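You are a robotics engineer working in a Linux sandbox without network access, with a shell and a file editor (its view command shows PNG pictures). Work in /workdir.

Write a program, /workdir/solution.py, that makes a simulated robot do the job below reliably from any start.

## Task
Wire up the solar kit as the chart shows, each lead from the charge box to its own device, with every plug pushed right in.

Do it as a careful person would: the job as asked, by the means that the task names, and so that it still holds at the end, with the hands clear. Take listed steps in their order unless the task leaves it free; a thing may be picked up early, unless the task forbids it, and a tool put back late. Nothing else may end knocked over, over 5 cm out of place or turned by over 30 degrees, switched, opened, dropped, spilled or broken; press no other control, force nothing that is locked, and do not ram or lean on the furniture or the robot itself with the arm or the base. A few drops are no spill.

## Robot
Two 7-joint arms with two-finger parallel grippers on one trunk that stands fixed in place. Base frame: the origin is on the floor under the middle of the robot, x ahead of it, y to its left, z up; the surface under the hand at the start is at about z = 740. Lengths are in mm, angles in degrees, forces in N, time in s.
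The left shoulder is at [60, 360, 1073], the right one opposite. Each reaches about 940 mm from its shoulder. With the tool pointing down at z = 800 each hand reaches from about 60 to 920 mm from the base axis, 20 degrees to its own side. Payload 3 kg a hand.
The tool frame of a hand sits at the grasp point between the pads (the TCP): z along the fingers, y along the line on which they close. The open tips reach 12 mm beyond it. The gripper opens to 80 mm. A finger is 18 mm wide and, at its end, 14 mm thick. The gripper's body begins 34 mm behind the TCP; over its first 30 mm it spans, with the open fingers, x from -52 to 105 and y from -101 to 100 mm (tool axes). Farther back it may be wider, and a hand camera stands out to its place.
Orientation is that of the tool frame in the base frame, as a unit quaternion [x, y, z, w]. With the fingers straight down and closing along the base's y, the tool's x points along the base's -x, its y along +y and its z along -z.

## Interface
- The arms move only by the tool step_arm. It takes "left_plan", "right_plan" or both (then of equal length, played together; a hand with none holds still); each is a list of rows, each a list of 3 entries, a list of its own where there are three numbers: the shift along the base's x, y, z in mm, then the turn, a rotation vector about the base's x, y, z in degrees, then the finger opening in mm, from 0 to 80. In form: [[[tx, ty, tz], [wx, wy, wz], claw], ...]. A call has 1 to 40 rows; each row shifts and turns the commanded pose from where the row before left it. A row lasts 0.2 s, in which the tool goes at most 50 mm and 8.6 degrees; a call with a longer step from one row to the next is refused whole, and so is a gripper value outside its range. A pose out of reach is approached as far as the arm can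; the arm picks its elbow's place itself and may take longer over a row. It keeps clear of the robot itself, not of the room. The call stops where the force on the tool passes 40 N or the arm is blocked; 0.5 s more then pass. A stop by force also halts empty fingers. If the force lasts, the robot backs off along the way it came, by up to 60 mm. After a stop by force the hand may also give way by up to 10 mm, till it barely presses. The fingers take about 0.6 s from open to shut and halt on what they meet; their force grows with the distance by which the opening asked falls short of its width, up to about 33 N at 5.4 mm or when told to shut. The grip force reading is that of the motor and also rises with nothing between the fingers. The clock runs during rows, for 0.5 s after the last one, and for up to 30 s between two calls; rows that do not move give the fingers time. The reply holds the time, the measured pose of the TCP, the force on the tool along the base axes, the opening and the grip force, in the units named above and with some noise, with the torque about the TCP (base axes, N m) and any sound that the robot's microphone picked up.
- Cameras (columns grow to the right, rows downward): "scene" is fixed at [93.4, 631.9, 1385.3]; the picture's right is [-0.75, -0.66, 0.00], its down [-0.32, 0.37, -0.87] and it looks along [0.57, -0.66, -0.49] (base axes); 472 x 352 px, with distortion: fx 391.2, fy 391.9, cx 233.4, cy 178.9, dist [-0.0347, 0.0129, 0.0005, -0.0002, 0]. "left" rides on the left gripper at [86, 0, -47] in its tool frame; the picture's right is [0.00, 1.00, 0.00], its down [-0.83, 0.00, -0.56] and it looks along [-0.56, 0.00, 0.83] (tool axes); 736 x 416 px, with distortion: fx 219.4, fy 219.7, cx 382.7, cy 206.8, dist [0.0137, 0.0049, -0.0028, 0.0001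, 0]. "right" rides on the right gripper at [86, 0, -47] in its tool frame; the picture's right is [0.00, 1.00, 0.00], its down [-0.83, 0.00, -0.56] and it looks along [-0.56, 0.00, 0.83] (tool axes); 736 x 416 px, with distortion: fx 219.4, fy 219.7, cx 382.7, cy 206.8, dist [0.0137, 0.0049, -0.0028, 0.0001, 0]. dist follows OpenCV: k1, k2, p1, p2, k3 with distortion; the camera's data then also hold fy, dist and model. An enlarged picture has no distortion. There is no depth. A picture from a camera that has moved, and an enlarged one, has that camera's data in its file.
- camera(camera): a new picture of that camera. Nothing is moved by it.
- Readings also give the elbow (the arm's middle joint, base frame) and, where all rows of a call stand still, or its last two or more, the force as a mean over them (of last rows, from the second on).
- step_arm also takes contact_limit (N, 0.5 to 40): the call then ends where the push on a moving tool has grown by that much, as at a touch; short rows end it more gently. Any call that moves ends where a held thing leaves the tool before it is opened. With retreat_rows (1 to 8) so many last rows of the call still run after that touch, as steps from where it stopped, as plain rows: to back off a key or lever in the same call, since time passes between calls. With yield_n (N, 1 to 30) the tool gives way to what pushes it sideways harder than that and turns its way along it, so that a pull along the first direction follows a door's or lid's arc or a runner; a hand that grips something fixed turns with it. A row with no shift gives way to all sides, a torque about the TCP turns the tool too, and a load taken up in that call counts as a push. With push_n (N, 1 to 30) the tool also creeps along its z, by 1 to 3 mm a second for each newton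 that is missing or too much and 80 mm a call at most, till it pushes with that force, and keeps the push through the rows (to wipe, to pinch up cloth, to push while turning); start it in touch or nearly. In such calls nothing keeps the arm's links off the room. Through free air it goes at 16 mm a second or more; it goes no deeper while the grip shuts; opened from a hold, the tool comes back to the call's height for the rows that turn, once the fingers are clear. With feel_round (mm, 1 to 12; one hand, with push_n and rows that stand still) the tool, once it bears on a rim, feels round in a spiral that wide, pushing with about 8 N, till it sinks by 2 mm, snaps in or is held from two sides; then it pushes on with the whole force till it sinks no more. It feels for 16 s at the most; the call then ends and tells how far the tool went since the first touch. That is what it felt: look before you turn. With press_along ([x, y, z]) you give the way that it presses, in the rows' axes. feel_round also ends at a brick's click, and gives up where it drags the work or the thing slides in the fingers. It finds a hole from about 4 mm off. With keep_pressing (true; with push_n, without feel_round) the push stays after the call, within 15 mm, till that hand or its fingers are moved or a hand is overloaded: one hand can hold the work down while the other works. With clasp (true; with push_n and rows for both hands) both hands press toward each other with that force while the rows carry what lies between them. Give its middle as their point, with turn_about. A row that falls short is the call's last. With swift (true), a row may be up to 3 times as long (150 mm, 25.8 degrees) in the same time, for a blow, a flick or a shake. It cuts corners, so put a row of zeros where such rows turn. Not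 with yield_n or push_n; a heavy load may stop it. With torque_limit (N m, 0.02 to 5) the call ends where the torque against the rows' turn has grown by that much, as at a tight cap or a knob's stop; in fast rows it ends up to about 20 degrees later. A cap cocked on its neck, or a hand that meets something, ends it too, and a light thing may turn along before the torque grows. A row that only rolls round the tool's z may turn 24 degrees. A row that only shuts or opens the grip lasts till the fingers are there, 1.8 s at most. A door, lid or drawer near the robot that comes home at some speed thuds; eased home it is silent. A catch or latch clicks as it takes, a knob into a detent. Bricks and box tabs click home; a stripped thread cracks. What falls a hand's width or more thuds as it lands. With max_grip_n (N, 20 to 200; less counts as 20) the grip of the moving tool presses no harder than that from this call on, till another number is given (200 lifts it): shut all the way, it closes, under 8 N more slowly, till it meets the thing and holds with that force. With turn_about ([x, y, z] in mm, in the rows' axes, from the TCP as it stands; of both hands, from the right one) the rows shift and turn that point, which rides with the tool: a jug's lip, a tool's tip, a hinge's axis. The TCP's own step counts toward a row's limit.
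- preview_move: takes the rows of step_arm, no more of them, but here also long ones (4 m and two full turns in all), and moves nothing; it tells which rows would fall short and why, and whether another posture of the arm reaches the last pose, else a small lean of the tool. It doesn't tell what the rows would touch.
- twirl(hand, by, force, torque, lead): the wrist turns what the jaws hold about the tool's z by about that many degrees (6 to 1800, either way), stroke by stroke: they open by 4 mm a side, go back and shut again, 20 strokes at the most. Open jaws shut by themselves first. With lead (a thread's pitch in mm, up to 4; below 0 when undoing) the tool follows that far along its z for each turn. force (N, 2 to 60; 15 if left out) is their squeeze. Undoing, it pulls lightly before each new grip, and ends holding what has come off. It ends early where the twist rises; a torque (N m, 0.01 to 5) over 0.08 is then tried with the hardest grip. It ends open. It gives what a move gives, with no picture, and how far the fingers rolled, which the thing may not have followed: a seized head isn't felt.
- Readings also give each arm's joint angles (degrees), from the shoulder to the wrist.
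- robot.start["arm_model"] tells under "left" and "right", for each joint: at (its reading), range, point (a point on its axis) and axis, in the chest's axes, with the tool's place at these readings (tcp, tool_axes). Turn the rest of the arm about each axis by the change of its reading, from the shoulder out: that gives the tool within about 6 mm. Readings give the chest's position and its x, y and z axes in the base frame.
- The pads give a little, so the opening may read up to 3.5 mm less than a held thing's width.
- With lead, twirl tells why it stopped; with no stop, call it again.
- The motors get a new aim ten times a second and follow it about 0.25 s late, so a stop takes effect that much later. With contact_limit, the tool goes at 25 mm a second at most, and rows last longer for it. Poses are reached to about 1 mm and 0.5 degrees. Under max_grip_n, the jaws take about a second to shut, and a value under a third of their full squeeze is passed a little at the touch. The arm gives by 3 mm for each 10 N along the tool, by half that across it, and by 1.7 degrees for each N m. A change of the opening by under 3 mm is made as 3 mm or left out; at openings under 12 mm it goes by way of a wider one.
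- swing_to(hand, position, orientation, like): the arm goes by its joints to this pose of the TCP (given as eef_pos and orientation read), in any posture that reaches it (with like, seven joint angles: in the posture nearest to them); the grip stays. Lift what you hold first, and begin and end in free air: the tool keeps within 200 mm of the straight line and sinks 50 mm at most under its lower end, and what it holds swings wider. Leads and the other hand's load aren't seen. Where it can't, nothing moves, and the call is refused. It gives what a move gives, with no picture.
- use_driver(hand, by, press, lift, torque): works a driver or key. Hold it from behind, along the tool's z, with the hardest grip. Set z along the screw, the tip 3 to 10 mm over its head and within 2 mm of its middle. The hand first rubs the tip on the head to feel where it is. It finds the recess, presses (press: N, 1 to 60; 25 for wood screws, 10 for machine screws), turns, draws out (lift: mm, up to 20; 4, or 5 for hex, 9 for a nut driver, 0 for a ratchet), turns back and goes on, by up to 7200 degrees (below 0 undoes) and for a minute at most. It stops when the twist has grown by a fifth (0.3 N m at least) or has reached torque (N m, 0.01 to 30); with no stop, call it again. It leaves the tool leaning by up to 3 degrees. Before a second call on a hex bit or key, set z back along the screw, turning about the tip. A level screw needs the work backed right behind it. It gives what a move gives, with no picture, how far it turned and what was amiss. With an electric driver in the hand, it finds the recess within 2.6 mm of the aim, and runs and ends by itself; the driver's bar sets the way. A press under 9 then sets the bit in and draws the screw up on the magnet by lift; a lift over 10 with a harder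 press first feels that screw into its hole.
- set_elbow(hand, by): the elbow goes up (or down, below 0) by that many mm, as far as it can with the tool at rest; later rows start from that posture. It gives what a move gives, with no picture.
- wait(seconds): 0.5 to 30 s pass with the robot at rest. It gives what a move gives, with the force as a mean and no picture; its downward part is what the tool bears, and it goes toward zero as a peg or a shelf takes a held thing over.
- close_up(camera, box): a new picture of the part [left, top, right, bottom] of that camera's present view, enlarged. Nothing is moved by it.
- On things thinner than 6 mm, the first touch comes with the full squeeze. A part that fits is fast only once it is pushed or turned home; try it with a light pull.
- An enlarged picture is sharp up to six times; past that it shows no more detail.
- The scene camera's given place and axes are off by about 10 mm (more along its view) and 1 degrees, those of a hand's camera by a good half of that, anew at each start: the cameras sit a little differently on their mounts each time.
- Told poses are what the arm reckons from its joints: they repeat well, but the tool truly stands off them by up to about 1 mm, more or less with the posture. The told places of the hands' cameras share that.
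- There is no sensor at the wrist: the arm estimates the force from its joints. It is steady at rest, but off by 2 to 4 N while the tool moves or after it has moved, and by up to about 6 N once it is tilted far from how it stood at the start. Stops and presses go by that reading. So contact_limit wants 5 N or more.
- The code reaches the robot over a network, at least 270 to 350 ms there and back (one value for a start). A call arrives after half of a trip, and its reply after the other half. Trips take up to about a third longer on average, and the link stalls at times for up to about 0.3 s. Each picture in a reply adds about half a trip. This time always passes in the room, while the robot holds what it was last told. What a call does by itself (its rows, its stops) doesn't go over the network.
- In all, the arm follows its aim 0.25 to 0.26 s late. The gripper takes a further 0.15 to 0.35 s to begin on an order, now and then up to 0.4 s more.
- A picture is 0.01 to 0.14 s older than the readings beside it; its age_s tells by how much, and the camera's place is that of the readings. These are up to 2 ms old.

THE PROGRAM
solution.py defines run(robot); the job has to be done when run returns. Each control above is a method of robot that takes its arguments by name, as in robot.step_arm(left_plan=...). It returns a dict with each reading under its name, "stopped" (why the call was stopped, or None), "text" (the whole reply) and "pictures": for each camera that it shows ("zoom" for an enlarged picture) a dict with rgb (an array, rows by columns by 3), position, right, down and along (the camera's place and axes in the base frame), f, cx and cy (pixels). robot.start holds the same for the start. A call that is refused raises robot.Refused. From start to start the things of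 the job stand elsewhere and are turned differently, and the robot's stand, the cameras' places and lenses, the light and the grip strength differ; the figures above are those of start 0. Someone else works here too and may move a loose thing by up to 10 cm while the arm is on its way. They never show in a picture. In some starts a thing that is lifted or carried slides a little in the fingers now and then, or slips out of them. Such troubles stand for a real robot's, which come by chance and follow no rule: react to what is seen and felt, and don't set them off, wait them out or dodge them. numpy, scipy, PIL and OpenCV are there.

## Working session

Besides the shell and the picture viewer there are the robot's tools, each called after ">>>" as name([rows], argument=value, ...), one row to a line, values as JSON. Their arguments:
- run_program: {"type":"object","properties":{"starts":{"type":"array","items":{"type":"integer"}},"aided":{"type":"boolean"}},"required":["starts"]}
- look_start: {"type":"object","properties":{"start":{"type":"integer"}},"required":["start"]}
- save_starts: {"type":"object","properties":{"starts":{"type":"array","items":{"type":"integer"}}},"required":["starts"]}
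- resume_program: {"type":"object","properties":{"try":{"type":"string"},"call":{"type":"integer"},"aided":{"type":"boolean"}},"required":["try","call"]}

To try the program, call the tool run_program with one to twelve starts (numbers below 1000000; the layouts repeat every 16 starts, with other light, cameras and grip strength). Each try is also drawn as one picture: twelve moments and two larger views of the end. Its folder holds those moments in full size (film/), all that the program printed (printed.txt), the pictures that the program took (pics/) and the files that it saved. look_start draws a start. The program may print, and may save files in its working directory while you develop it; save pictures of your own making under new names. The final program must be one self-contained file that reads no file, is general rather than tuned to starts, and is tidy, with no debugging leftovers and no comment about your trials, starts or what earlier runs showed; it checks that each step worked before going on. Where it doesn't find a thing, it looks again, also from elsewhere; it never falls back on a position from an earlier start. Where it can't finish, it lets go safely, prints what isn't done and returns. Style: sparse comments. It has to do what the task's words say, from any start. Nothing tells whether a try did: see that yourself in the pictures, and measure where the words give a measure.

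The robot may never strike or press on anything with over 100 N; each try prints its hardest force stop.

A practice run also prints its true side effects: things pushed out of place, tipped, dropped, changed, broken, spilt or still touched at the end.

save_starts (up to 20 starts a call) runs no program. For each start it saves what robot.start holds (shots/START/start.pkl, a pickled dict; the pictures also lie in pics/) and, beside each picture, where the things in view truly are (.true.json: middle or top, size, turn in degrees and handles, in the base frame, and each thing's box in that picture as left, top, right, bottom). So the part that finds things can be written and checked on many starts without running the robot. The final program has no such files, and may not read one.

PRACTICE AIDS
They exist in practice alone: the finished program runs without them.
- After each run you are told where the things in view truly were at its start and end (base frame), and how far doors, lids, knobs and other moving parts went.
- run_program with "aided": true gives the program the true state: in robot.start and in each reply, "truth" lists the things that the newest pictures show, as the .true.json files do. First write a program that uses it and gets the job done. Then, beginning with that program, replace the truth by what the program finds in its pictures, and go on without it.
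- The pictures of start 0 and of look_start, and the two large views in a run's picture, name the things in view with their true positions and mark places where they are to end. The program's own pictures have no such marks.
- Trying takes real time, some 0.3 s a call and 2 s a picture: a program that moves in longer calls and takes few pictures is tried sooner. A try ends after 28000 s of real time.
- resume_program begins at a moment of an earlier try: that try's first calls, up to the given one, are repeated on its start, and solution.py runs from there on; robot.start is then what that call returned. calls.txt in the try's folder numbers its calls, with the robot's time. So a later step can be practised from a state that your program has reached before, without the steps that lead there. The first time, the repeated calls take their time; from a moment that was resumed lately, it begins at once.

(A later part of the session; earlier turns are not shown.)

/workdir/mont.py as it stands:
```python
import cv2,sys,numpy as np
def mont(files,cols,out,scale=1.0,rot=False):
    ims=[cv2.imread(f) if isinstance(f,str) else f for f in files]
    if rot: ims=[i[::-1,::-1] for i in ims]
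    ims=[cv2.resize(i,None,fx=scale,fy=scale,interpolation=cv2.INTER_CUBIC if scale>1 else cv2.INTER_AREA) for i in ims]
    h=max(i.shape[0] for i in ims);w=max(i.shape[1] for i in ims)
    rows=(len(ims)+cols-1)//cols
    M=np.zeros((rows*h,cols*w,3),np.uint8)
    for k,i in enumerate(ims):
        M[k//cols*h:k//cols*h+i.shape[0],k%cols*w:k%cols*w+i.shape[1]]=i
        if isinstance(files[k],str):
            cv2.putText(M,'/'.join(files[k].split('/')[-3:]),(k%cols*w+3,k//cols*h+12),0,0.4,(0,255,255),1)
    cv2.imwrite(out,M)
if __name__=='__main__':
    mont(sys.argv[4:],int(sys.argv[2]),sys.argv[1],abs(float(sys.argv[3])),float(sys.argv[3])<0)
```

>>> run_program(starts=[0,2,7], aided=true)

```text
start 0: the program ran to its end; ended at 95 s after 72 calls; force stops 0; side effects: none; picture: runs/004_start0/film.png
truly, at the start (base frame, mm): yellow lead middle [502.0, -186.0, 743.0]; yellow plug middle [529.0, -32.0, 747.0], turned -17.0 degrees; yellow plug middle [561.0, -42.0, 747.0], turned -19.0 degrees; red lead middle [657.0, 281.0, 743.0]; red plug middle [695.0, 131.0, 747.0], turned -164.0 degrees; red plug middle [727.0, 141.0, 747.0], turned -160.0 degrees; white lead middle [715.0, -141.0, 742.0]; white plug middle [695.0, 4.0, 747.0], turned 20.0 degrees; white plug middle [727.0, 16.0, 747.0], turned 20.0 degrees; green lead middle [492.0, 214.0, 743.0]; green plug middle [488.0, 58.0, 747.0], turned -175.0 degrees; green plug middle [522.0, 61.0, 747.0], turned -175.0 degrees; black lead middle [686.0, 349.0, 744.0]; black plug middle [614.0, 210.0, 746.0], turned 159.0 degrees; black plug middle [645.0, 200.0, 746.0], turned 162.0 degrees; blue lead middle [507.0, -79.0, 742.0]
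truly, at the end (base frame, mm): yellow lead middle [502.0, -186.0, 743.0]; yellow plug middle [529.0, -32.0, 747.0], turned -17.0 degrees; yellow plug middle [561.0, -42.0, 747.0], turned -19.0 degrees; red lead middle [657.0, 281.0, 743.0]; red plug middle [695.0, 131.0, 747.0], turned -164.0 degrees; red plug middle [727.0, 141.0, 747.0], turned -160.0 degrees; white lead middle [715.0, -141.0, 742.0]; white plug middle [695.0, 4.0, 747.0], turned 20.0 degrees; white plug middle [727.0, 16.0, 747.0], turned 20.0 degrees; green lead middle [492.0, 214.0, 743.0]; green plug middle [488.0, 58.0, 747.0], turned -175.0 degrees; green plug middle [522.0, 61.0, 747.0], turned -175.0 degrees; black lead middle [686.0, 349.0, 744.0]; black plug middle [614.0, 210.0, 746.0], turned 159.0 degrees; black plug middle [645.0, 200.0, 746.0], turned 162.0 degrees; blue lead middle [507.0, -79.0, 742.0]
-330.1 1000.4] [0. 0. 0.] None 80.0
move left [450, 330, 900] [450.  329.9 899.7] [-0.11  0.08  0.02] None 80.0
move left [450, 330, 900] [450.  329.9 899.7] [-0.11  0.08  0.02] None 40.0
move left [450, 330, 900] [450.3 329.8 900.7] [ 0.25 -0.28  0.07] None 0.0
move left [620, 50, 860] [619.9  49.9 859.8] [0.22 0.07 0.05] None 80.0
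move left [680, 50, 835] [680.   50.3 835.2] [ 0.14  0.07 -0.09] None 80.0
move left [620, 200, 860] [620.5 199.4 860.2] [-0.25 -0.18  0.06] None 80.0
move left [680, 200, 835] [679.9 200.3 835.1] [ 0.02 -0.04 -0.11] None 80.0
move left [620, 330, 860] [619.9 329.8 859.4] [ 0.14 -0.04 -0.09] None 80.0
move left [680, 330, 835] [680.4 329.8 835.2] [-0.22  0.07 -0.05] None 80.0
move left [620, 150, 860] [620.2 150.2 860.6] [0.08 0.34 0.04] None 80.0
move left [620, -30, 860] [619.7 -30.  859.9] [-0.03 -0.15  0.31] None 80.0
move left [620, 50, 880] [620.3  49.7 880.1] [ 0.21 -0.02 -0.18] None 80.0
move left [620, 50, 880] [620.1  49.9 879.9] [0.05 0.1  0.09] None 80.0
move left [660, 50, 940] [660.4  49.8 939.7] [-0.34  0.   -0.11] None 80.0
move left [600, 100, 960] [600.  100.  959.8] [ 0.23 -0.1  -0.02] None 80.0
move left [520, 330, 1000] [520.2 330.6 999.7] [ 0.    0.11 -0.23] None 80.0
move right [450, -330, 900] [ 449.8 -330.5  900.6] [ 0.09 -0.15 -0.13] None 80.0
move right [450, -330, 900] [ 450.5 -329.7  899.3] [ 0.09 -0.15 -0.13] None 40.0
move right [450, -330, 900] [ 449.3 -329.7  899.9] [-0.28  0.3   0.4 ] None 0.0
move right [620, -50, 860] [620.3 -49.9 860.3] [ 0.14 -0.04 -0.09] None 80.0
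move right [680, -50, 835] [680.  -50.3 835.3] [ 0.14 -0.04 -0.09] None 80.0
move right [620, -200, 860] [ 620.1 -200.2  859.3] [0.11 0.18 0.02] None 80.0
move right [680, -200, 835] [ 679.7 -199.5  835. ] [-0.25 -0.07  0.06] None 80.0
move right [620, -330, 860] [ 620.6 -330.1  860.6] [-0.22 -0.18 -0.05] None 80.0
move right [680, -330, 835] [ 679.8 -329.8  834.2] [0.22 0.18 0.05] None 80.0
move right [620, -150, 860] [ 620.  -149.7  860.7] [ 0.02 -0.12  0.07] None 80.0
move right [620, 30, 860] [620.   30.2 859.6] [0.13 0.08 0.05] None 80.0
move right [620, -50, 880] [620.7 -49.7 880.7] [ 0.1   0.04 -0.31] None 80.0
move right [620, -50, 880] [619.3 -50.1 878.9] [-0.35  0.11  0.24] None 80.0
move right [660, -50, 940] [659.5 -49.8 940.9] [ 0.23  0.11 -0.23] None 80.0
move right [600, -100, 960] [ 600.8 -100.2  960.3] [-0.13  0.13 -0.22] None 80.0
move right [520, -330, 1000] [ 519.8 -329.5  999.2] [ 0.23 -0.34  0.11] None 80.0

start 2: the program ran to its end; ended at 100 s after 72 calls; force stops 0; side effects: none; picture: runs/004_start2/film.png
truly, at the start (base frame, mm): yellow lead middle [627.0, -221.0, 745.0]; yellow plug middle [526.0, -100.0, 747.0], turned 30.0 degrees; yellow plug middle [557.0, -85.0, 747.0], turned 28.0 degrees; red lead middle [655.0, 178.0, 743.0]; red plug middle [630.0, 30.0, 747.0], turned -175.0 degrees; red plug middle [665.0, 19.0, 747.0], turned -179.0 degrees; white lead middle [677.0, -185.0, 745.0]; white plug middle [701.0, -32.0, 747.0], turned -15.0 degrees; white plug middle [734.0, -40.0, 747.0], turned -18.0 degrees; green lead middle [545.0, 313.0, 743.0]; green plug middle [514.0, 157.0, 747.0], turned 172.0 degrees; green plug middle [550.0, 162.0, 747.0], turned -179.0 degrees; black lead middle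 [613.0, 285.0, 742.0]; black plug middle [606.0, 122.0, 746.0], turned -173.0 degrees; black plug middle [656.0, 144.0, 746.0], turned 174.0 degrees; blue lead middle [627.0, -225.0, 744.0]
truly, at the end (base frame, mm): yellow lead middle [627.0, -221.0, 745.0]; yellow plug middle [526.0, -100.0, 747.0], turned 30.0 degrees; yellow plug middle [557.0, -85.0, 747.0], turned 28.0 degrees; red lead middle [655.0, 178.0, 743.0]; red plug middle [630.0, 30.0, 747.0], turned -175.0 degrees; red plug middle [665.0, 19.0, 747.0], turned -179.0 degrees; white lead middle [677.0, -185.0, 745.0]; white plug middle [701.0, -32.0, 747.0], turned -15.0 degrees; white plug middle [734.0, -40.0, 747.0], turned -18.0 degrees; green lead middle [545.0, 313.0, 743.0]; green plug middle [514.0, 157.0, 747.0], turned 172.0 degrees; green plug middle [550.0, 162.0, 747.0], turned -179.0 degrees; black lead middle [613.0, 285.0, 742.0]; black plug middle [606.0, 122.0, 746.0], turned -173.0 degrees; black plug middle [656.0, 144.0, 746.0], turned 174.0 degrees; blue lead middle [627.0, -225.0, 744.0]
 0. 0.] None 79.9
move left [450, 330, 900] [450.4 329.9 899.4] [ 0.11 -0.04 -0.02] None 79.9
move left [450, 330, 900] [450.4 329.9 899.4] [ 0.11  0.08 -0.02] None 39.9
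move left [450, 330, 900] [449.  330.2 900.7] [-0.36 -0.04 -0.05] None 0.0
move left [620, 50, 860] [620.2  50.1 860.3] [ 0.11 -0.04  0.02] None 79.5
move left [680, 50, 835] [679.7  50.2 835.1] [ 0.11 -0.04  0.02] None 79.5
move left [620, 200, 860] [620.4 200.1 859.9] [ 0.11 -0.04  0.02] None 79.5
move left [680, 200, 835] [680.3 200.  835.2] [-0.14  0.07  0.09] None 79.5
move left [620, 330, 860] [619.6 329.4 859.5] [-0.14  0.07  0.09] None 79.5
move left [680, 330, 835] [680.3 330.5 835.8] [-0.14 -0.18  0.09] None 79.5
move left [620, 150, 860] [619.8 149.9 859.9] [ 0.08  0.06 -0.32] None 79.5
move left [620, -30, 860] [619.9 -30.  859.5] [-0.07  0.21  0.09] None 79.5
move left [620, 50, 880] [619.2  50.  880.5] [ 0.13 -0.04  0.04] None 79.5
move left [620, 50, 880] [620.4  50.  879.4] [-0.26 -0.18 -0.04] None 79.5
move left [660, 50, 940] [659.6  50.3 940. ] [ 0.34 -0.11  0.11] None 79.5
move left [600, 100, 960] [599.9 100.1 959.8] [-0.36  0.13 -0.2 ] None 79.5
move left [520, 330, 1000] [ 520.1  329.5 1000.2] [-0.11 -0.23  0.34] None 79.5
move right [450, -330, 900] [ 450.2 -330.4  900. ] [ 0.23  0.19 -0.04] None 79.9
move right [450, -330, 900] [ 450.  -329.3  899.9] [-0.23 -0.04  0.04] None 39.9
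move right [450, -330, 900] [ 450.1 -330.4  900.1] [-0.11 -0.39  0.02] None 0.0
move right [620, -50, 860] [620.1 -49.3 859.6] [ 0.02  0.18 -0.11] None 79.9
move right [680, -50, 835] [679.8 -49.9 834.3] [ 0.06 -0.04  0.25] None 79.9
move right [620, -200, 860] [ 619.4 -200.2  860.9] [ 0.02  0.07 -0.11] None 79.9
move right [680, -200, 835] [ 680.7 -199.6  834.8] [ 0.02  0.07 -0.11] None 79.9
move right [620, -330, 860] [ 619.7 -330.7  859.4] [ 0.15 -0.18  0.39] None 79.9
move right [680, -330, 835] [ 679.4 -329.9  835.7] [ 0.05 -0.04 -0.22] None 79.9
move right [620, -150, 860] [ 620.7 -150.1  860.2] [-0.35  0.04 -0.13] None 79.9
move right [620, 30, 860] [619.5  30.1 859.8] [0.02 0.1  0.03] None 79.9
move right [620, -50, 880] [620.2 -49.6 880. ] [ 0.04 -0.28 -0.04] None 79.9
move right [620, -50, 880] [620.5 -50.8 880. ] [-0.04 -0.17  0.01] None 79.9
move right [660, -50, 940] [659.6 -49.5 939.5] [ 0.34  0.23 -0.11] None 79.9
move right [600, -100, 960] [ 600.  -100.3  960.3] [-0.11  0.13  0.01] None 79.9
move right [520, -330, 1000] [ 519.9 -329.8  999.8] [-0.11 -0.34  0.46] None 79.9

start 7: the program ran to its end; ended at 104 s after 72 calls; force stops 0; side effects: none; picture: runs/004_start7/film.png
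truly, at the start (base frame, mm): yellow lead middle [567.0, -163.0, 743.0]; yellow plug middle [528.0, -12.0, 747.0], turned 8.0 degrees; yellow plug middle [562.0, -7.0, 747.0], turned 8.0 degrees; red lead middle [718.0, 324.0, 743.0]; red plug middle [700.0, 169.0, 747.0], turned 180.0 degrees; red plug middle [734.0, 169.0, 747.0], turned 180.0 degrees; white lead middle [680.0, -125.0, 742.0]; white plug middle [683.0, 33.0, 747.0], turned -23.0 degrees; white plug middle [714.0, 19.0, 747.0], turned -23.0 degrees; green lead middle [484.0, 382.0, 743.0]; green plug middle [548.0, 240.0, 747.0], turned -149.0 degrees; green plug middle [577.0, 258.0, 747.0], turned -149.0 degrees; black lead middle [600.0, 269.0, 742.0]; black plug middle [587.0, 117.0, 746.0], turned -144.0 degrees; black plug middle [614.0, 137.0, 746.0], turned -144.0 degrees; blue lead middle [641.0, -198.0, 742.0]
truly, at the end (base frame, mm): yellow lead middle [567.0, -163.0, 743.0]; yellow plug middle [528.0, -12.0, 747.0], turned 8.0 degrees; yellow plug middle [562.0, -7.0, 747.0], turned 8.0 degrees; red lead middle [718.0, 324.0, 743.0]; red plug middle [700.0, 169.0, 747.0], turned 180.0 degrees; red plug middle [734.0, 169.0, 747.0], turned 180.0 degrees; white lead middle [680.0, -125.0, 742.0]; white plug middle [683.0, 33.0, 747.0], turned -23.0 degrees; white plug middle [714.0, 19.0, 747.0], turned -23.0 degrees; green lead middle [484.0, 382.0, 743.0]; green plug middle [548.0, 240.0, 747.0], turned -149.0 degrees; green plug middle [577.0, 258.0, 747.0], turned -149.0 degrees; black lead middle [600.0, 269.0, 742.0]; black plug middle [587.0, 117.0, 746.0], turned -144.0 degrees; black plug middle [614.0, 137.0, 746.0], turned -144.0 degrees; blue lead middle [641.0,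 -198.0, 742.0]
 1000.6] [0. 0. 0.] None 80.0
move left [450, 330, 900] [450.4 330.5 900.6] [0.02 0.3  0.11] None 80.0
move left [450, 330, 900] [449.8 330.  899.8] [ 0.25 -0.17  0.07] None 40.0
move left [450, 330, 900] [449.8 329.9 899.8] [-0.42 -0.28 -0.39] None 0.0
move left [620, 50, 860] [619.8  49.1 860.7] [-0.07  0.07  0.34] None 79.9
move left [680, 50, 835] [680.6  50.8 834.4] [-0.09  0.07 -0.14] None 79.9
move left [620, 200, 860] [620.3 199.9 859.7] [ 0.25 -0.07 -0.06] None 79.9
move left [680, 200, 835] [679.6 200.  835.7] [-0.11  0.07 -0.02] None 79.9
move left [620, 330, 860] [620.5 329.6 859.6] [ 0.11 -0.04  0.02] None 79.9
move left [680, 330, 835] [679.6 330.4 835.1] [ 0.11 -0.04  0.02] None 79.9
move left [620, 150, 860] [620.  149.7 860.3] [-0.28  0.3  -0.05] None 79.9
move left [620, -30, 860] [620.4 -30.3 860. ] [0.2  0.05 0.12] None 79.9
move left [620, 50, 880] [620.   50.1 880.1] [ 0.08  0.23 -0.15] None 79.9
move left [620, 50, 880] [619.7  49.9 880.4] [ 0.15 -0.09  0.27] None 79.9
move left [660, 50, 940] [660.3  49.9 939.6] [-0.34 -0.23  0.  ] None 79.9
move left [600, 100, 960] [600.2  99.9 960. ] [0.35 0.36 0.08] None 79.9
move left [520, 330, 1000] [ 519.6  330.6 1000. ] [-0.23 -0.34  0.  ] None 79.9
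move right [450, -330, 900] [ 449.7 -330.4  899.7] [ 0.   -0.04  0.  ] None 80.0
move right [450, -330, 900] [ 449.7 -330.4  899.8] [ 0.   -0.04  0.  ] None 40.0
move right [450, -330, 900] [ 450.6 -330.   899.8] [ 0.   -0.04  0.  ] None 0.0
move right [620, -50, 860] [619.2 -49.2 860.8] [ 0.02  0.29 -0.11] None 79.9
move right [680, -50, 835] [680.9 -51.  834.5] [-0.14 -0.18  0.09] None 79.9
move right [620, -200, 860] [ 618.9 -199.4  860.2] [0.22 0.07 0.05] None 79.9
move right [680, -200, 835] [ 680.2 -200.   835.4] [-0.22 -0.18 -0.05] None 79.9
move right [620, -330, 860] [ 620.  -329.5  859.8] [-0.11  0.07 -0.02] None 79.9
move right [680, -330, 835] [ 679.5 -330.4  834.4] [ 0.45 -0.04  0.1 ] None 79.9
move right [620, -150, 860] [ 620.4 -150.4  860.6] [-0.38 -0.13  0.25] None 79.9
move right [620, 30, 860] [621.1  31.  860.4] [-0.08 -0.13 -0.34] None 79.9
move right [620, -50, 880] [619.8 -50.6 879.7] [-0.02  0.03  0.26] None 79.9
move right [620, -50, 880] [619.1 -49.4 879.3] [ 0.01  0.13 -0.28] None 79.9
move right [660, -50, 940] [660.3 -50.4 939.5] [ 0.11 -0.34  0.  ] None 79.9
move right [600, -100, 960] [600.  -98.9 960.4] [ 0.22 -0.1  -0.13] None 79.9
move right [520, -330, 1000] [ 520.3 -330.1  999.9] [-0.11 -0.11  0.23] None 79.9
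```

```bash
cd /workdir; ls runs runs/004*; 
```

```text
runs:
002_start1
003_start0
004_start0
004_start2
004_start7

runs/004_start0:
calls.txt
film
film.png
log.pkl
pics
printed.txt
solution.py

runs/004_start2:
calls.txt
film
film.png
log.pkl
pics
printed.txt
solution.py

runs/004_start7:
calls.txt
film
film.png
log.pkl
pics
printed.txt
solution.py
```

```bash
cd /workdir
python3 - <<'E'
import pickle,numpy as np,cv2
from mont import mont
L=pickle.load(open('runs/004_start2/log.pkl','rb'))
print(len(L))
mont([l[4]['rgb'][...,::-1].copy() for l in [L[i] for i in (1,3,5,6,7,9,11,16,18,25,28,30)]],3,'v/a.png',0.85,True)
E
```

```text
38
```

View /workdir/v/a.png

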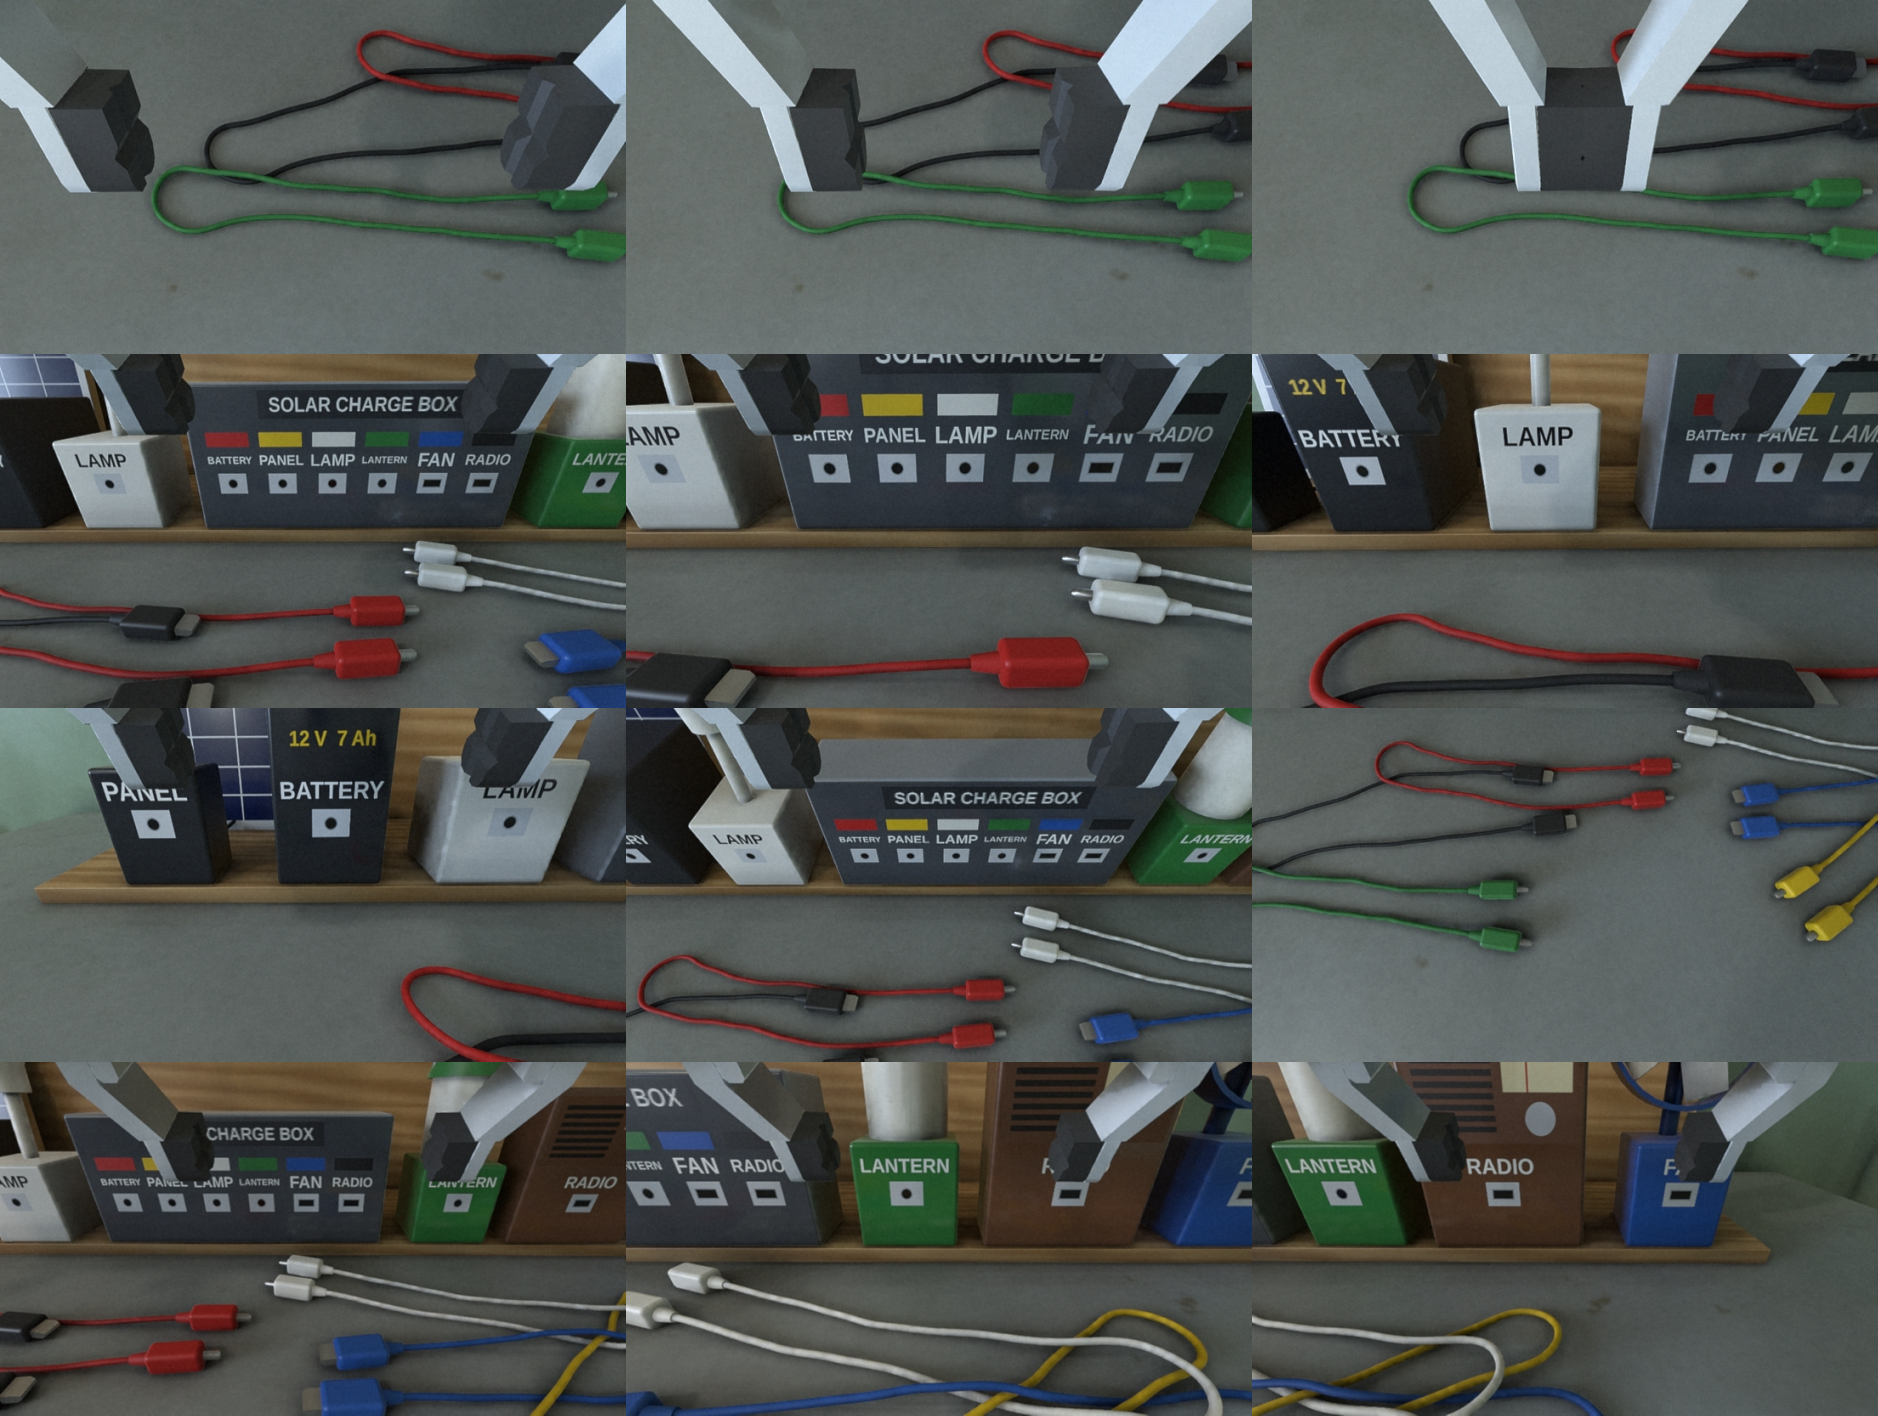

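```bash
cd /workdir; cat > ba0.py <<'E'
import pickle,numpy as np,cv2,sys
from scipy.spatial.transform import Rotation as Rot
from scipy.optimize import least_squares
from scipy.ndimage import map_coordinates
np.set_printoptions(precision=2,suppress=True,linewidth=200)
def quads(rgb):
    g=cv2.GaussianBlur(rgb.min(2),(0,0),0.7); out=[]
    for th in range(50,200,10):
        cs,hi=cv2.findContours((g>th).astype(np.uint8),cv2.RETR_CCOMP,cv2.CHAIN_APPROX_NONE)
        for c,h in zip(cs,hi[0] if hi is not None else []):
            a=cv2.contourArea(c)
            if h[3]>=0 or h[2]<0 or not 150<a<5000: continue
            q=cv2.approxPolyDP(c,0.04*cv2.arcLength(c,True),True)[:,0]
            if len(q)!=4 or abs(cv2.contourArea(q)/a-1)>0.15: continue
            k=cs[h[2]]; ah=cv2.contourArea(k)
            if not .05<ah/a<.4 or np.linalg.norm(k[:,0].mean(0)-q.mean(0))>3: continue
            if q.min()<3 or q[:,0].max()>732 or q[:,1].max()>412: continue
            if all(np.linalg.norm(q.mean(0)-o.mean(0))>5 for o in out): out.append(q.astype(float))
    res=[]; G=cv2.GaussianBlur(rgb.astype(np.float32).mean(2),(0,0),0.7)
    for q in out:
        for it in range(2):
            L=[]
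            for i in range(4):
                a,b=q[i],q[(i+1)%4]; t=(b-a)/np.linalg.norm(b-a); n=np.array([-t[1],t[0]])
                P=a+np.linspace(.15,.85,12)[:,None]*(b-a); s=np.arange(-2.5,2.51,.25)
                S=P[:,None]+s[None,:,None]*n
                v=np.abs(np.gradient(map_coordinates(G,[S[...,1],S[...,0]],order=1),axis=1))**2
                P=P+((v*s).sum(1)/v.sum(1))[:,None]*n
                vx,vy,x,y=cv2.fitLine(P.astype(np.float32),cv2.DIST_L2,0,.01,.01)[:,0]
                L.append(np.cross([x,y,1.],[x+vx,y+vy,1.]))
            q=np.array([(lambda p:p[:2]/p[2])(np.cross(L[i-1],L[i])) for i in range(4)])
        res.append(q)
    return res
def cam(p): return np.array(p['position']),Rot.from_matrix(np.stack([p['right'],p['down'],p['along']],1)).as_matrix()
def solve(run,hand,freef=True):
    L=[l for l in pickle.load(open(run+'/log.pkl','rb')) if l[0]==hand]
    mt=np.mean([l[2][1].T@(cam(l[4])[0]-l[2][0]) for l in L],0); mR=Rot.from_matrix([l[2][1].T@cam(l[4])[1] for l in L]).mean()
    obs=[]
    for l in L[6:17]:
        p=l[4]; c,R=cam(p)
        for q in quads(p['rgb']):
            d=np.c_[(q-[p['cx'],p['cy']])/p['f'],np.ones(4)]
            obs.append((c,R,d,p['f']))
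    best=None
    for X in range(740,830,3):
      for dy in range(-15,16,3):
        ys=np.array([(lambda c,D:(c+D*(X-c[0])/D[0])[1])(c+R[:,0]*dy,R@d.mean(0)) for c,R,d,f in obs])
        sc=np.exp(-(ys[:,None]-ys)**2/50).sum()
        if best is None or sc>best[0]: best=(sc,X,ys)
    _,X,ys=best; o=np.argsort(ys); ids=np.zeros(len(ys),int); ids[o]=np.r_[0,np.cumsum(np.diff(ys[o])>14)]
    n=ids.max()+1; O=[]
    for (c,R,d,f),i in zip(obs,ids):
        D=d@R.T; W=c+D*((X-c[0])/D[:,:1]); sg=np.sign(W-W.mean(0)); sg[:,0]=0
        O.append((c,R,d,f,i,sg))
    x0=np.r_[np.zeros(6),1,10,9,np.array([[X,ys[ids==i].mean(),790] for i in range(n)]).ravel()]
    def res(x):
        dR=Rot.from_rotvec(x[3:6],degrees=True).as_matrix(); P=x[9:].reshape(-1,3); r=[]
        for c,R,d,f,i,sg in O:
            Q=((P[i]+sg*[0,x[7],x[8]]-c)@R-x[:3])@dR
            r.append((Q[:,:2]/Q[:,2:]*(x[6] if freef else 1)-d[:,:2]).ravel()*f)
        return np.concatenate(r)
    s=least_squares(res,x0,loss='soft_l1',f_scale=.5)
    print(run,hand,'nom',mt,mR.as_euler('zyx',degrees=True),'dt(tool)',mR.apply(s.x[:3]),'dr',s.x[3:6],'f %.4f'%s.x[6],'half',s.x[7:9],'rms %.2f'%np.sqrt(np.mean(s.fun**2)),len(O))
    return s.x,np.bincount(ids)
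if __name__=='__main__':
  out={}
  for r in (0,2,7):
    for h in ('left','right'):
        solve(f'runs/004_start{r}',h)
        x,n=solve(f'runs/004_start{r}',h,False); print(x[9:].reshape(-1,3).T,n); out[r,h]=x
  pickle.dump(out,open('ba0.pkl','wb'))
E
python3 ba0.py
```

```text
runs/004_start0 left nom [ 85.75  -0.01 -47.04] [ 89.89 -34.34  -0.11] dt(tool) [ 3.14 -1.16 -5.33] dr [0.87 0.05 0.21] f 1.0005 half [11.15  8.16] rms 4.48 72
runs/004_start0 left nom [ 85.75  -0.01 -47.04] [ 89.89 -34.34  -0.11] dt(tool) [ 3.06 -1.15 -5.27] dr [0.88 0.05 0.21] f 6.3797 half [11.15  8.16] rms 4.48 72
[[ 766.45  769.97  770.69  770.47  770.43  770.36  770.09  770.13  770.14  769.67  768.87]
 [-347.86 -233.47 -124.18  -29.17   10.91   50.85   90.84  130.85  170.84  375.64  480.01]
 [ 793.54  792.07  792.18  792.13  792.15  792.12  792.3   792.24  792.22  792.49  792.62]] [ 1  2  6  7  8  9 11  9 10  6  3]
runs/004_start0 right nom [ 85.56   0.54 -46.69] [ 89.91 -34.34  -0.08] dt(tool) [ 1.09 -4.99 -9.08] dr [-0.21  0.09  0.46] f 1.0007 half [11.08  8.09] rms 4.69 65
runs/004_start0 right nom [ 85.56   0.54 -46.69] [ 89.91 -34.34  -0.08] dt(tool) [ 0.99 -4.98 -9.  ] dr [-0.2   0.09  0.46] f 7.9404 half [11.08  8.09] rms 4.69 65
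[[ 770.27  770.68  770.44  770.31  770.2   770.09  770.09  770.33  770.31  769.47]
 [-353.43 -233.69 -123.62  -28.69   11.37   51.22   91.21  131.37  171.47  376.29]
 [ 791.86  791.68  791.79  791.71  791.78  791.8   791.79  791.81  791.57  791.99]] [ 6 10  9  9  8  6  6  7  3  1]
runs/004_start2 left nom [ 85.82   0.11 -47.06] [ 89.93 -34.18  -0.04] dt(tool) [-3.44  4.05 12.56] dr [-0.59  0.4   0.12] f 0.9994 half [11.15  8.16] rms 6.76 66
runs/004_start2 left nom [ 85.82   0.11 -47.06] [ 89.93 -34.18  -0.04] dt(tool) [-3.37  4.05 12.5 ] dr [-0.6   0.4   0.12] f 21.5224 half [11.15  8.16] rms 6.76 66
[[ 769.99  770.28  770.56  770.58  770.42  770.41  770.23  770.48  770.48  770.42]
 [-283.83 -175.02  -80.23  -40.13   -0.15   39.83   79.97  119.95  325.16  430.25]
 [ 792.37  792.08  791.88  791.88  791.95  792.    792.04  791.84  791.9   791.81]] [ 1  4  6  7  8 10 10 10  6  4]
runs/004_start2 right nom [ 84.61  -0.44 -45.51] [ 89.96 -34.19   0.  ] dt(tool) [  8.33   1.79 -12.88] dr [-0.    0.16 -0.04] f 0.9999 half [11.19  8.21] rms 0.25 68
runs/004_start2 right nom [ 84.61  -0.44 -45.51] [ 89.96 -34.19   0.  ] dt(tool) [  8.35   1.78 -12.9 ] dr [-0.01  0.16 -0.04] f 16.9504 half [11.19  8.21] rms 0.25 68
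[[ 770.97  770.71  770.48  770.42  770.35  770.3   770.29  770.39  770.39  765.92]
 [-406.16 -285.92 -175.86  -80.92  -40.87   -1.01   38.98   78.91  118.86  318.04]
 [ 791.    791.11  791.33  791.26  791.27  791.32  791.31  791.28  791.28  792.93]] [ 4  7 10 10  9  8  7  6  6  1]
runs/004_start7 left nom [ 85.8    0.11 -46.9 ] [ 90.01 -34.13   0.03] dt(tool) [-11.55  -5.25  20.38] dr [-0.03  0.12 -0.79] f 1.0032 half [11.23  8.26] rms 10.63 72
runs/004_start7 left nom [ 85.8    0.11 -46.9 ] [ 90.01 -34.13   0.03] dt(tool) [-12.    -5.28  20.73] dr [ 0.02  0.13 -0.8 ] f -644.3912 half [11.23  8.25] rms 10.63 72
[[ 766.65  768.18  769.29  769.21  769.41  769.72  769.43  769.52  769.41  769.41  768.74 1158.15]
 [-351.66 -234.83 -126.17  -31.31    8.69   48.65   88.7   128.75  168.68  373.37  477.58  792.95]
 [ 792.33  791.85  791.48  791.45  791.39  791.48  791.48  791.52  791.52  791.68  791.85  742.64]] [ 2  2  5  7  8 11  9 11  9  5  2  1]
runs/004_start7 right nom [ 86.17   0.84 -46.52] [ 89.98 -34.16  -0.02] dt(tool) [ 8.03 -0.85 -1.3 ] dr [-0.13  0.32  0.63] f 1.0012 half [11.07  8.09] rms 0.32 70
runs/004_start7 right nom [ 86.17   0.84 -46.52] [ 89.98 -34.16  -0.02] dt(tool) [ 7.84 -0.82 -1.17] dr [-0.11  0.32  0.63] f 32.0485 half [11.07  8.08] rms 0.32 70
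[[ 770.5   770.13  769.86  769.84  769.87  769.87  769.97  769.94  770.31  769.96]
 [-354.7  -234.55 -124.62  -29.73   10.35   50.26   90.34  130.35  170.68  374.71]
 [ 790.47  790.43  790.65  790.58  790.6   790.61  790.55  790.56  790.41  790.71]] [ 6 11 10  9  8  7  7  7  4  1]
```

```bash
cd /workdir; cat > t1.py <<'E'
from ba0 import *
B=pickle.load(open('ba0.pkl','rb'))
def views(r):
    V=[]
    for l in pickle.load(open(f'runs/004_start{r}/log.pkl','rb')):
        x=B[r,l[0]]; c,R=cam(l[4]); V.append((c+R@x[:3],R@Rot.from_rotvec(x[3:6],degrees=True).as_matrix(),l[4],l))
    return V
def rect(v,o,a,b,w,h,s):
    c,R,p,l=v; u,t=np.meshgrid(np.arange(int(w/s))*s,np.arange(int(h/s))*s)
    Q=(np.array(o)+u[...,None]*a+t[...,None]*b-c)@R
    return cv2.remap(p['rgb'][...,::-1],(Q[...,0]/Q[...,2]*p['f']+p['cx']).astype('f4'),(Q[...,1]/Q[...,2]*p['f']+p['cy']).astype('f4'),cv2.INTER_CUBIC)
def ticks(im,s,step):
    im=im.copy()
    for i in np.arange(0,im.shape[1]*s,step):
        for j in np.arange(0,im.shape[0]*s,step):
            cv2.circle(im,(int(round(i/s)),int(round(j/s))),2 if i%(5*step)==0 and j%(5*step)==0 else 0,(0,255,255),-1)
    return im
if __name__=='__main__':
    V=views(0); X,Y,Z=np.eye(3)
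    for h in ('left','right'):
        m=np.array([v[3][2][1].T@(cam(v[2])[0]-v[3][2][0]) for v in V if v[3][0]==h]); print(m.std(0))
    a=np.hstack([rect(V[10],[770,571,940],-Y,-Z,350,200,.5),rect(V[6],[770,221,940],-Y,-Z,250,200,.5),rect(V[27],[770,-29,940],-Y,-Z,400,200,.5)])
    V2=views(2)
    ims=[]
    for v in (V2[7],V2[6]): ims.append(ticks(rect(v,[665,54,760],-Y,-Z,70,25,.07),.07,1))
    b=np.hstack(ims); ims=[]
    for v,o in ((V2[16],[680,54,747]),(V2[16],[670,179,746])): ims.append(ticks(rect(v,o,-Y,-X,70,30,.07),.07,1))
    c=np.hstack(ims)
    cv2.imwrite('v/a.png',np.vstack([ticks(a,.5,10)[:,:1990],b[:,:1990],c[:,:1990]]))
E
python3 t1.py
```

```text
[0.29 0.16 0.07]
[0.35 0.16 0.24]
```

View /workdir/v/a.png

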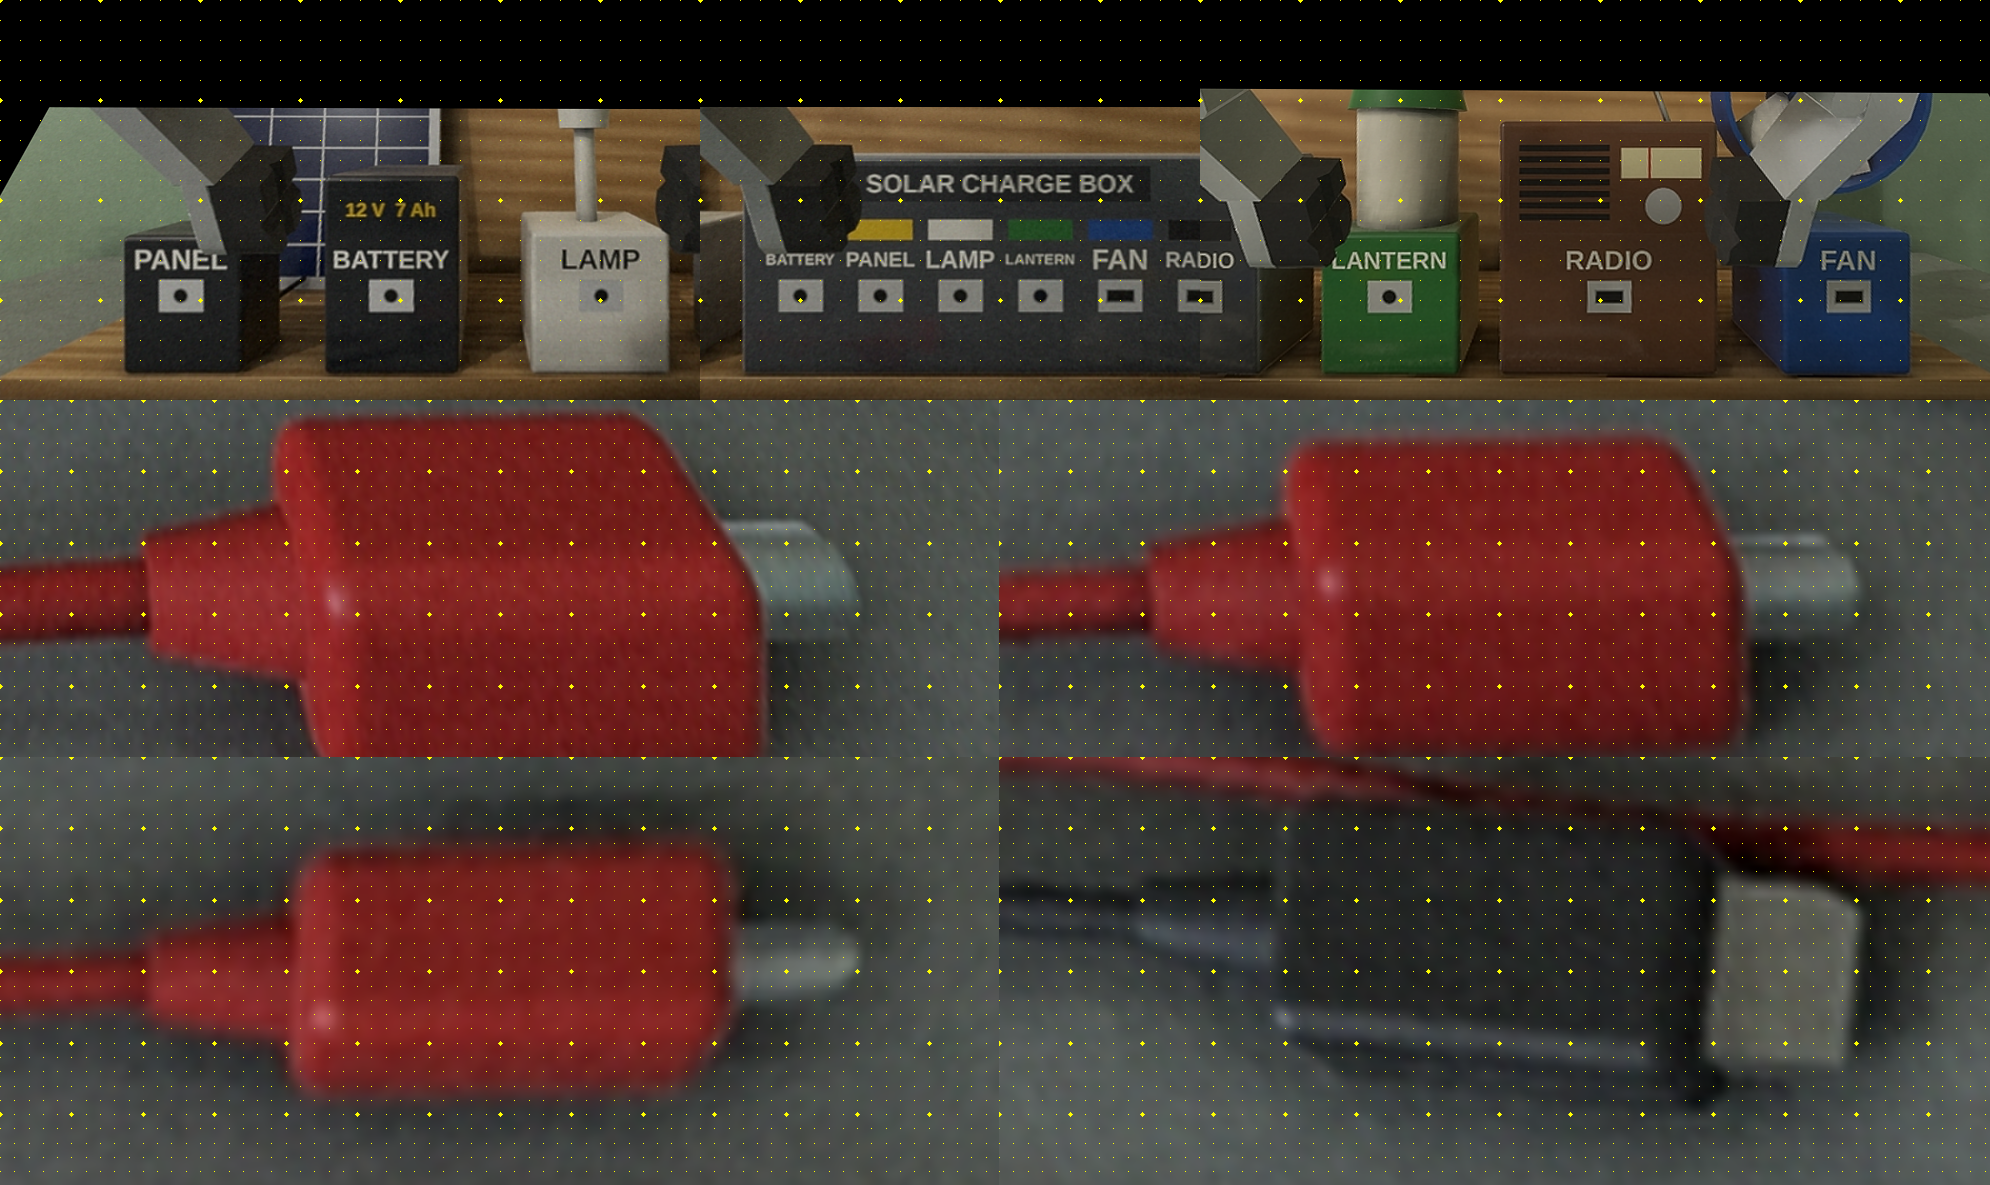

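```bash
cd /workdir
cat > solution.py <<'E'
import numpy as np, pickle, time
from scipy.spatial.transform import Rotation as Rot
def tool(yaw,tilt,roll=0):
    return (Rot.from_euler('z',yaw,degrees=True)*Rot.from_euler('x',roll,degrees=True)*Rot.from_euler('y',-tilt,degrees=True)*Rot.from_quat([0,1,0,0])).as_matrix()
def run(robot):
    st={'r':robot.start}; log=[]
    def pose(h):
        return np.array(st['r'][h+'_eef_pos']),Rot.from_quat(st['r'][h+'_orientation']).as_matrix()
    def move(h,p,R,g=80,step=40,**k):
        p0,R0=pose(h); d=np.array(p)-p0; w=Rot.from_matrix(R@R0.T).as_rotvec(degrees=True)
        n=int(max(np.linalg.norm(d)/step,np.linalg.norm(w)/8))+1
        st['r']=robot.step_arm(**{h+'_plan':[[list(d/n),list(w/n),g]]*n+[[[0,0,0],[0,0,0],g]]*1},**k)
        p1,R1=pose(h)
        if k or st['r']['stopped']: print(h,round(np.degrees(np.arccos(-R[2,2]))),p1,st['r'][h+'_ft_force'],(st['r']['stopped'] or '')[28:75])
    def pic(h,box=None):
        r=robot.camera(camera=h) if box is None else robot.close_up(camera=h,box=box)
        log.append((h,box,pose(h),pose('left'),list(r['pictures'].values())[0]))
    move('left',[520,150,900],tool(0,0),0)
    move('right',[520,-150,980],tool(90,50)); pic('right',[200,100,566,307])
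    move('right',[520,-330,1000],tool(0,0))
    move('left',[520,450,850],tool(0,0),0)
    for t in (0,25,30,40):
        move('left',[520,450,795],tool(0,t),0)
        move('left',[520,450,745],tool(0,t),0,step=1.5,contact_limit=6)
        move('left',[520,450,795],tool(0,t),0)
    move('left',[520,330,1000],tool(0,0),0)
    for y,ts in ((-234,(0,10,20,25,30,35)),(-354,(20,25,30)),(-124,(20,25,30)),(20,(20,25,30))):
        move('right',[690,y,800],tool(0,20),0)
        for t in ts:
            move('right',[695+t,y,800],tool(0,t),0)
            move('right',[735+t,y,800],tool(0,t),0,step=1.5,contact_limit=6)
            move('right',[690,y,800],tool(0,t),0)
    pickle.dump(log,open('log.pkl','wb'))
E
```

```text
(no output)
```

>>> run_program(starts=[7], aided=true)

```text
start 7: the program ran to its end; ended at 180 s after 67 calls; force stops 0; side effects: none; picture: runs/005_start7/film.png
truly, at the start (base frame, mm): yellow lead middle [567.0, -163.0, 743.0]; yellow plug middle [528.0, -12.0, 747.0], turned 8.0 degrees; yellow plug middle [562.0, -7.0, 747.0], turned 8.0 degrees; red lead middle [718.0, 324.0, 743.0]; red plug middle [700.0, 169.0, 747.0], turned 180.0 degrees; red plug middle [734.0, 169.0, 747.0], turned 180.0 degrees; white lead middle [680.0, -125.0, 742.0]; white plug middle [683.0, 33.0, 747.0], turned -23.0 degrees; white plug middle [714.0, 19.0, 747.0], turned -23.0 degrees; green lead middle [484.0, 382.0, 743.0]; green plug middle [548.0, 240.0, 747.0], turned -149.0 degrees; green plug middle [577.0, 258.0, 747.0], turned -149.0 degrees; black lead middle [600.0, 269.0, 742.0]; black plug middle [587.0, 117.0, 746.0], turned -144.0 degrees; black plug middle [614.0, 137.0, 746.0], turned -144.0 degrees; blue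 lead middle [641.0, -198.0, 742.0]
truly, at the end (base frame, mm): yellow lead middle [567.0, -163.0, 743.0]; yellow plug middle [528.0, -12.0, 747.0], turned 8.0 degrees; yellow plug middle [562.0, -7.0, 747.0], turned 8.0 degrees; red lead middle [718.0, 324.0, 743.0]; red plug middle [700.0, 169.0, 747.0], turned 180.0 degrees; red plug middle [734.0, 169.0, 747.0], turned 180.0 degrees; white lead middle [680.0, -125.0, 742.0]; white plug middle [683.0, 33.0, 747.0], turned -23.0 degrees; white plug middle [714.0, 19.0, 747.0], turned -23.0 degrees; green lead middle [484.0, 382.0, 743.0]; green plug middle [548.0, 240.0, 747.0], turned -149.0 degrees; green plug middle [577.0, 258.0, 747.0], turned -149.0 degrees; black lead middle [600.0, 269.0, 742.0]; black plug middle [587.0, 117.0, 746.0], turned -144.0 degrees; black plug middle [614.0, 137.0, 746.0], turned -144.0 degrees; blue lead middle [641.0, -198.0, 742.0]
left 0 [520.1 450.1 752.5] [1.9, 1.1, 0.3] ): the force on the tool changed by as much as 
left 25 [520.  450.5 754.8] [-1.0, 0.5, 1.3] ): the force on the tool changed by as much as 
left 30 [520.2 449.2 771.6] [-1.7, -0.5, 0.3] 
left 40 [527.6 454.  785.1] [0.5, -0.9, 1.3] 
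right 0 [ 718.1 -233.9  799.1] [1.0, 0.4, 1.0] d): the force on the tool changed by as much as
right 10 [ 726.6 -233.4  800. ] [1.0, -1.1, -1.0] d): the force on the tool changed by as much as
right 20 [ 736.8 -233.4  800. ] [1.1, -1.3, -0.2] d): the force on the tool changed by as much as
right 25 [ 742.2 -234.4  799.7] [-0.5, -0.6, -0.4] d): the force on the tool changed by as much as
right 30 [ 747.7 -234.3  800.8] [-0.1, -0.8, 0.0] d): the force on the tool changed by as much as
right 35 [ 753.3 -234.7  800.4] [0.7, -0.4, -0.4] d): the force on the tool changed by as much as
right 20 [ 755.2 -353.7  800.1] [0.7, -0.9, -1.3] 
right 25 [ 756.9 -354.5  800.3] [1.3, -0.8, 0.3] d): the force on the tool changed by as much as
right 30 [ 756.4 -354.   800.7] [0.9, -0.4, -0.3] d): the force on the tool changed by as much as
right 20 [ 743.8 -124.4  800.4] [0.2, 0.2, -0.1] d): the force on the tool changed by as much as
right 25 [ 749.5 -124.5  799.9] [1.2, -0.4, 0.0] d): the force on the tool changed by as much as
right 30 [ 754.7 -124.1  799.8] [1.2, -0.3, 0.2] d): the force on the tool changed by as much as
right 20 [737.2  19.5 799.8] [0.1, -1.2, 0.5] d): the force on the tool changed by as much as
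right 25 [745.9  20.4 801. ] [1.4, -1.2, 2.3] d): the force on the tool changed by as much as
right 30 [756.1  19.9 801.6] [1.7, -0.7, 2.0] d): the force on the tool changed by as much as
```

```bash
cd /workdir; python3 - <<'E'
from t1 import *
l=pickle.load(open('runs/005_start7/log.pkl','rb'))[0]
x=B[7,'right']; c,R=cam(l[4]); v=(c+R@x[:3],R@Rot.from_rotvec(x[3:6],degrees=True).as_matrix(),l[4],l); print(v[0],l[3])
X,Y,Z=np.eye(3)
cv2.imwrite('v/a.png',np.hstack([ticks(rect(v,l[3][0]+[-150,dy,200],X,-Z,280,230,.33),.33,10) for dy in (0,-90)]))
E
```

```text
[ 521.23 -246.01  938.21] (array([519.7, 149.4, 900.1]), array([[-1., -0.,  0.],
       [-0.,  1.,  0.],
       [-0.,  0., -1.]]))
```

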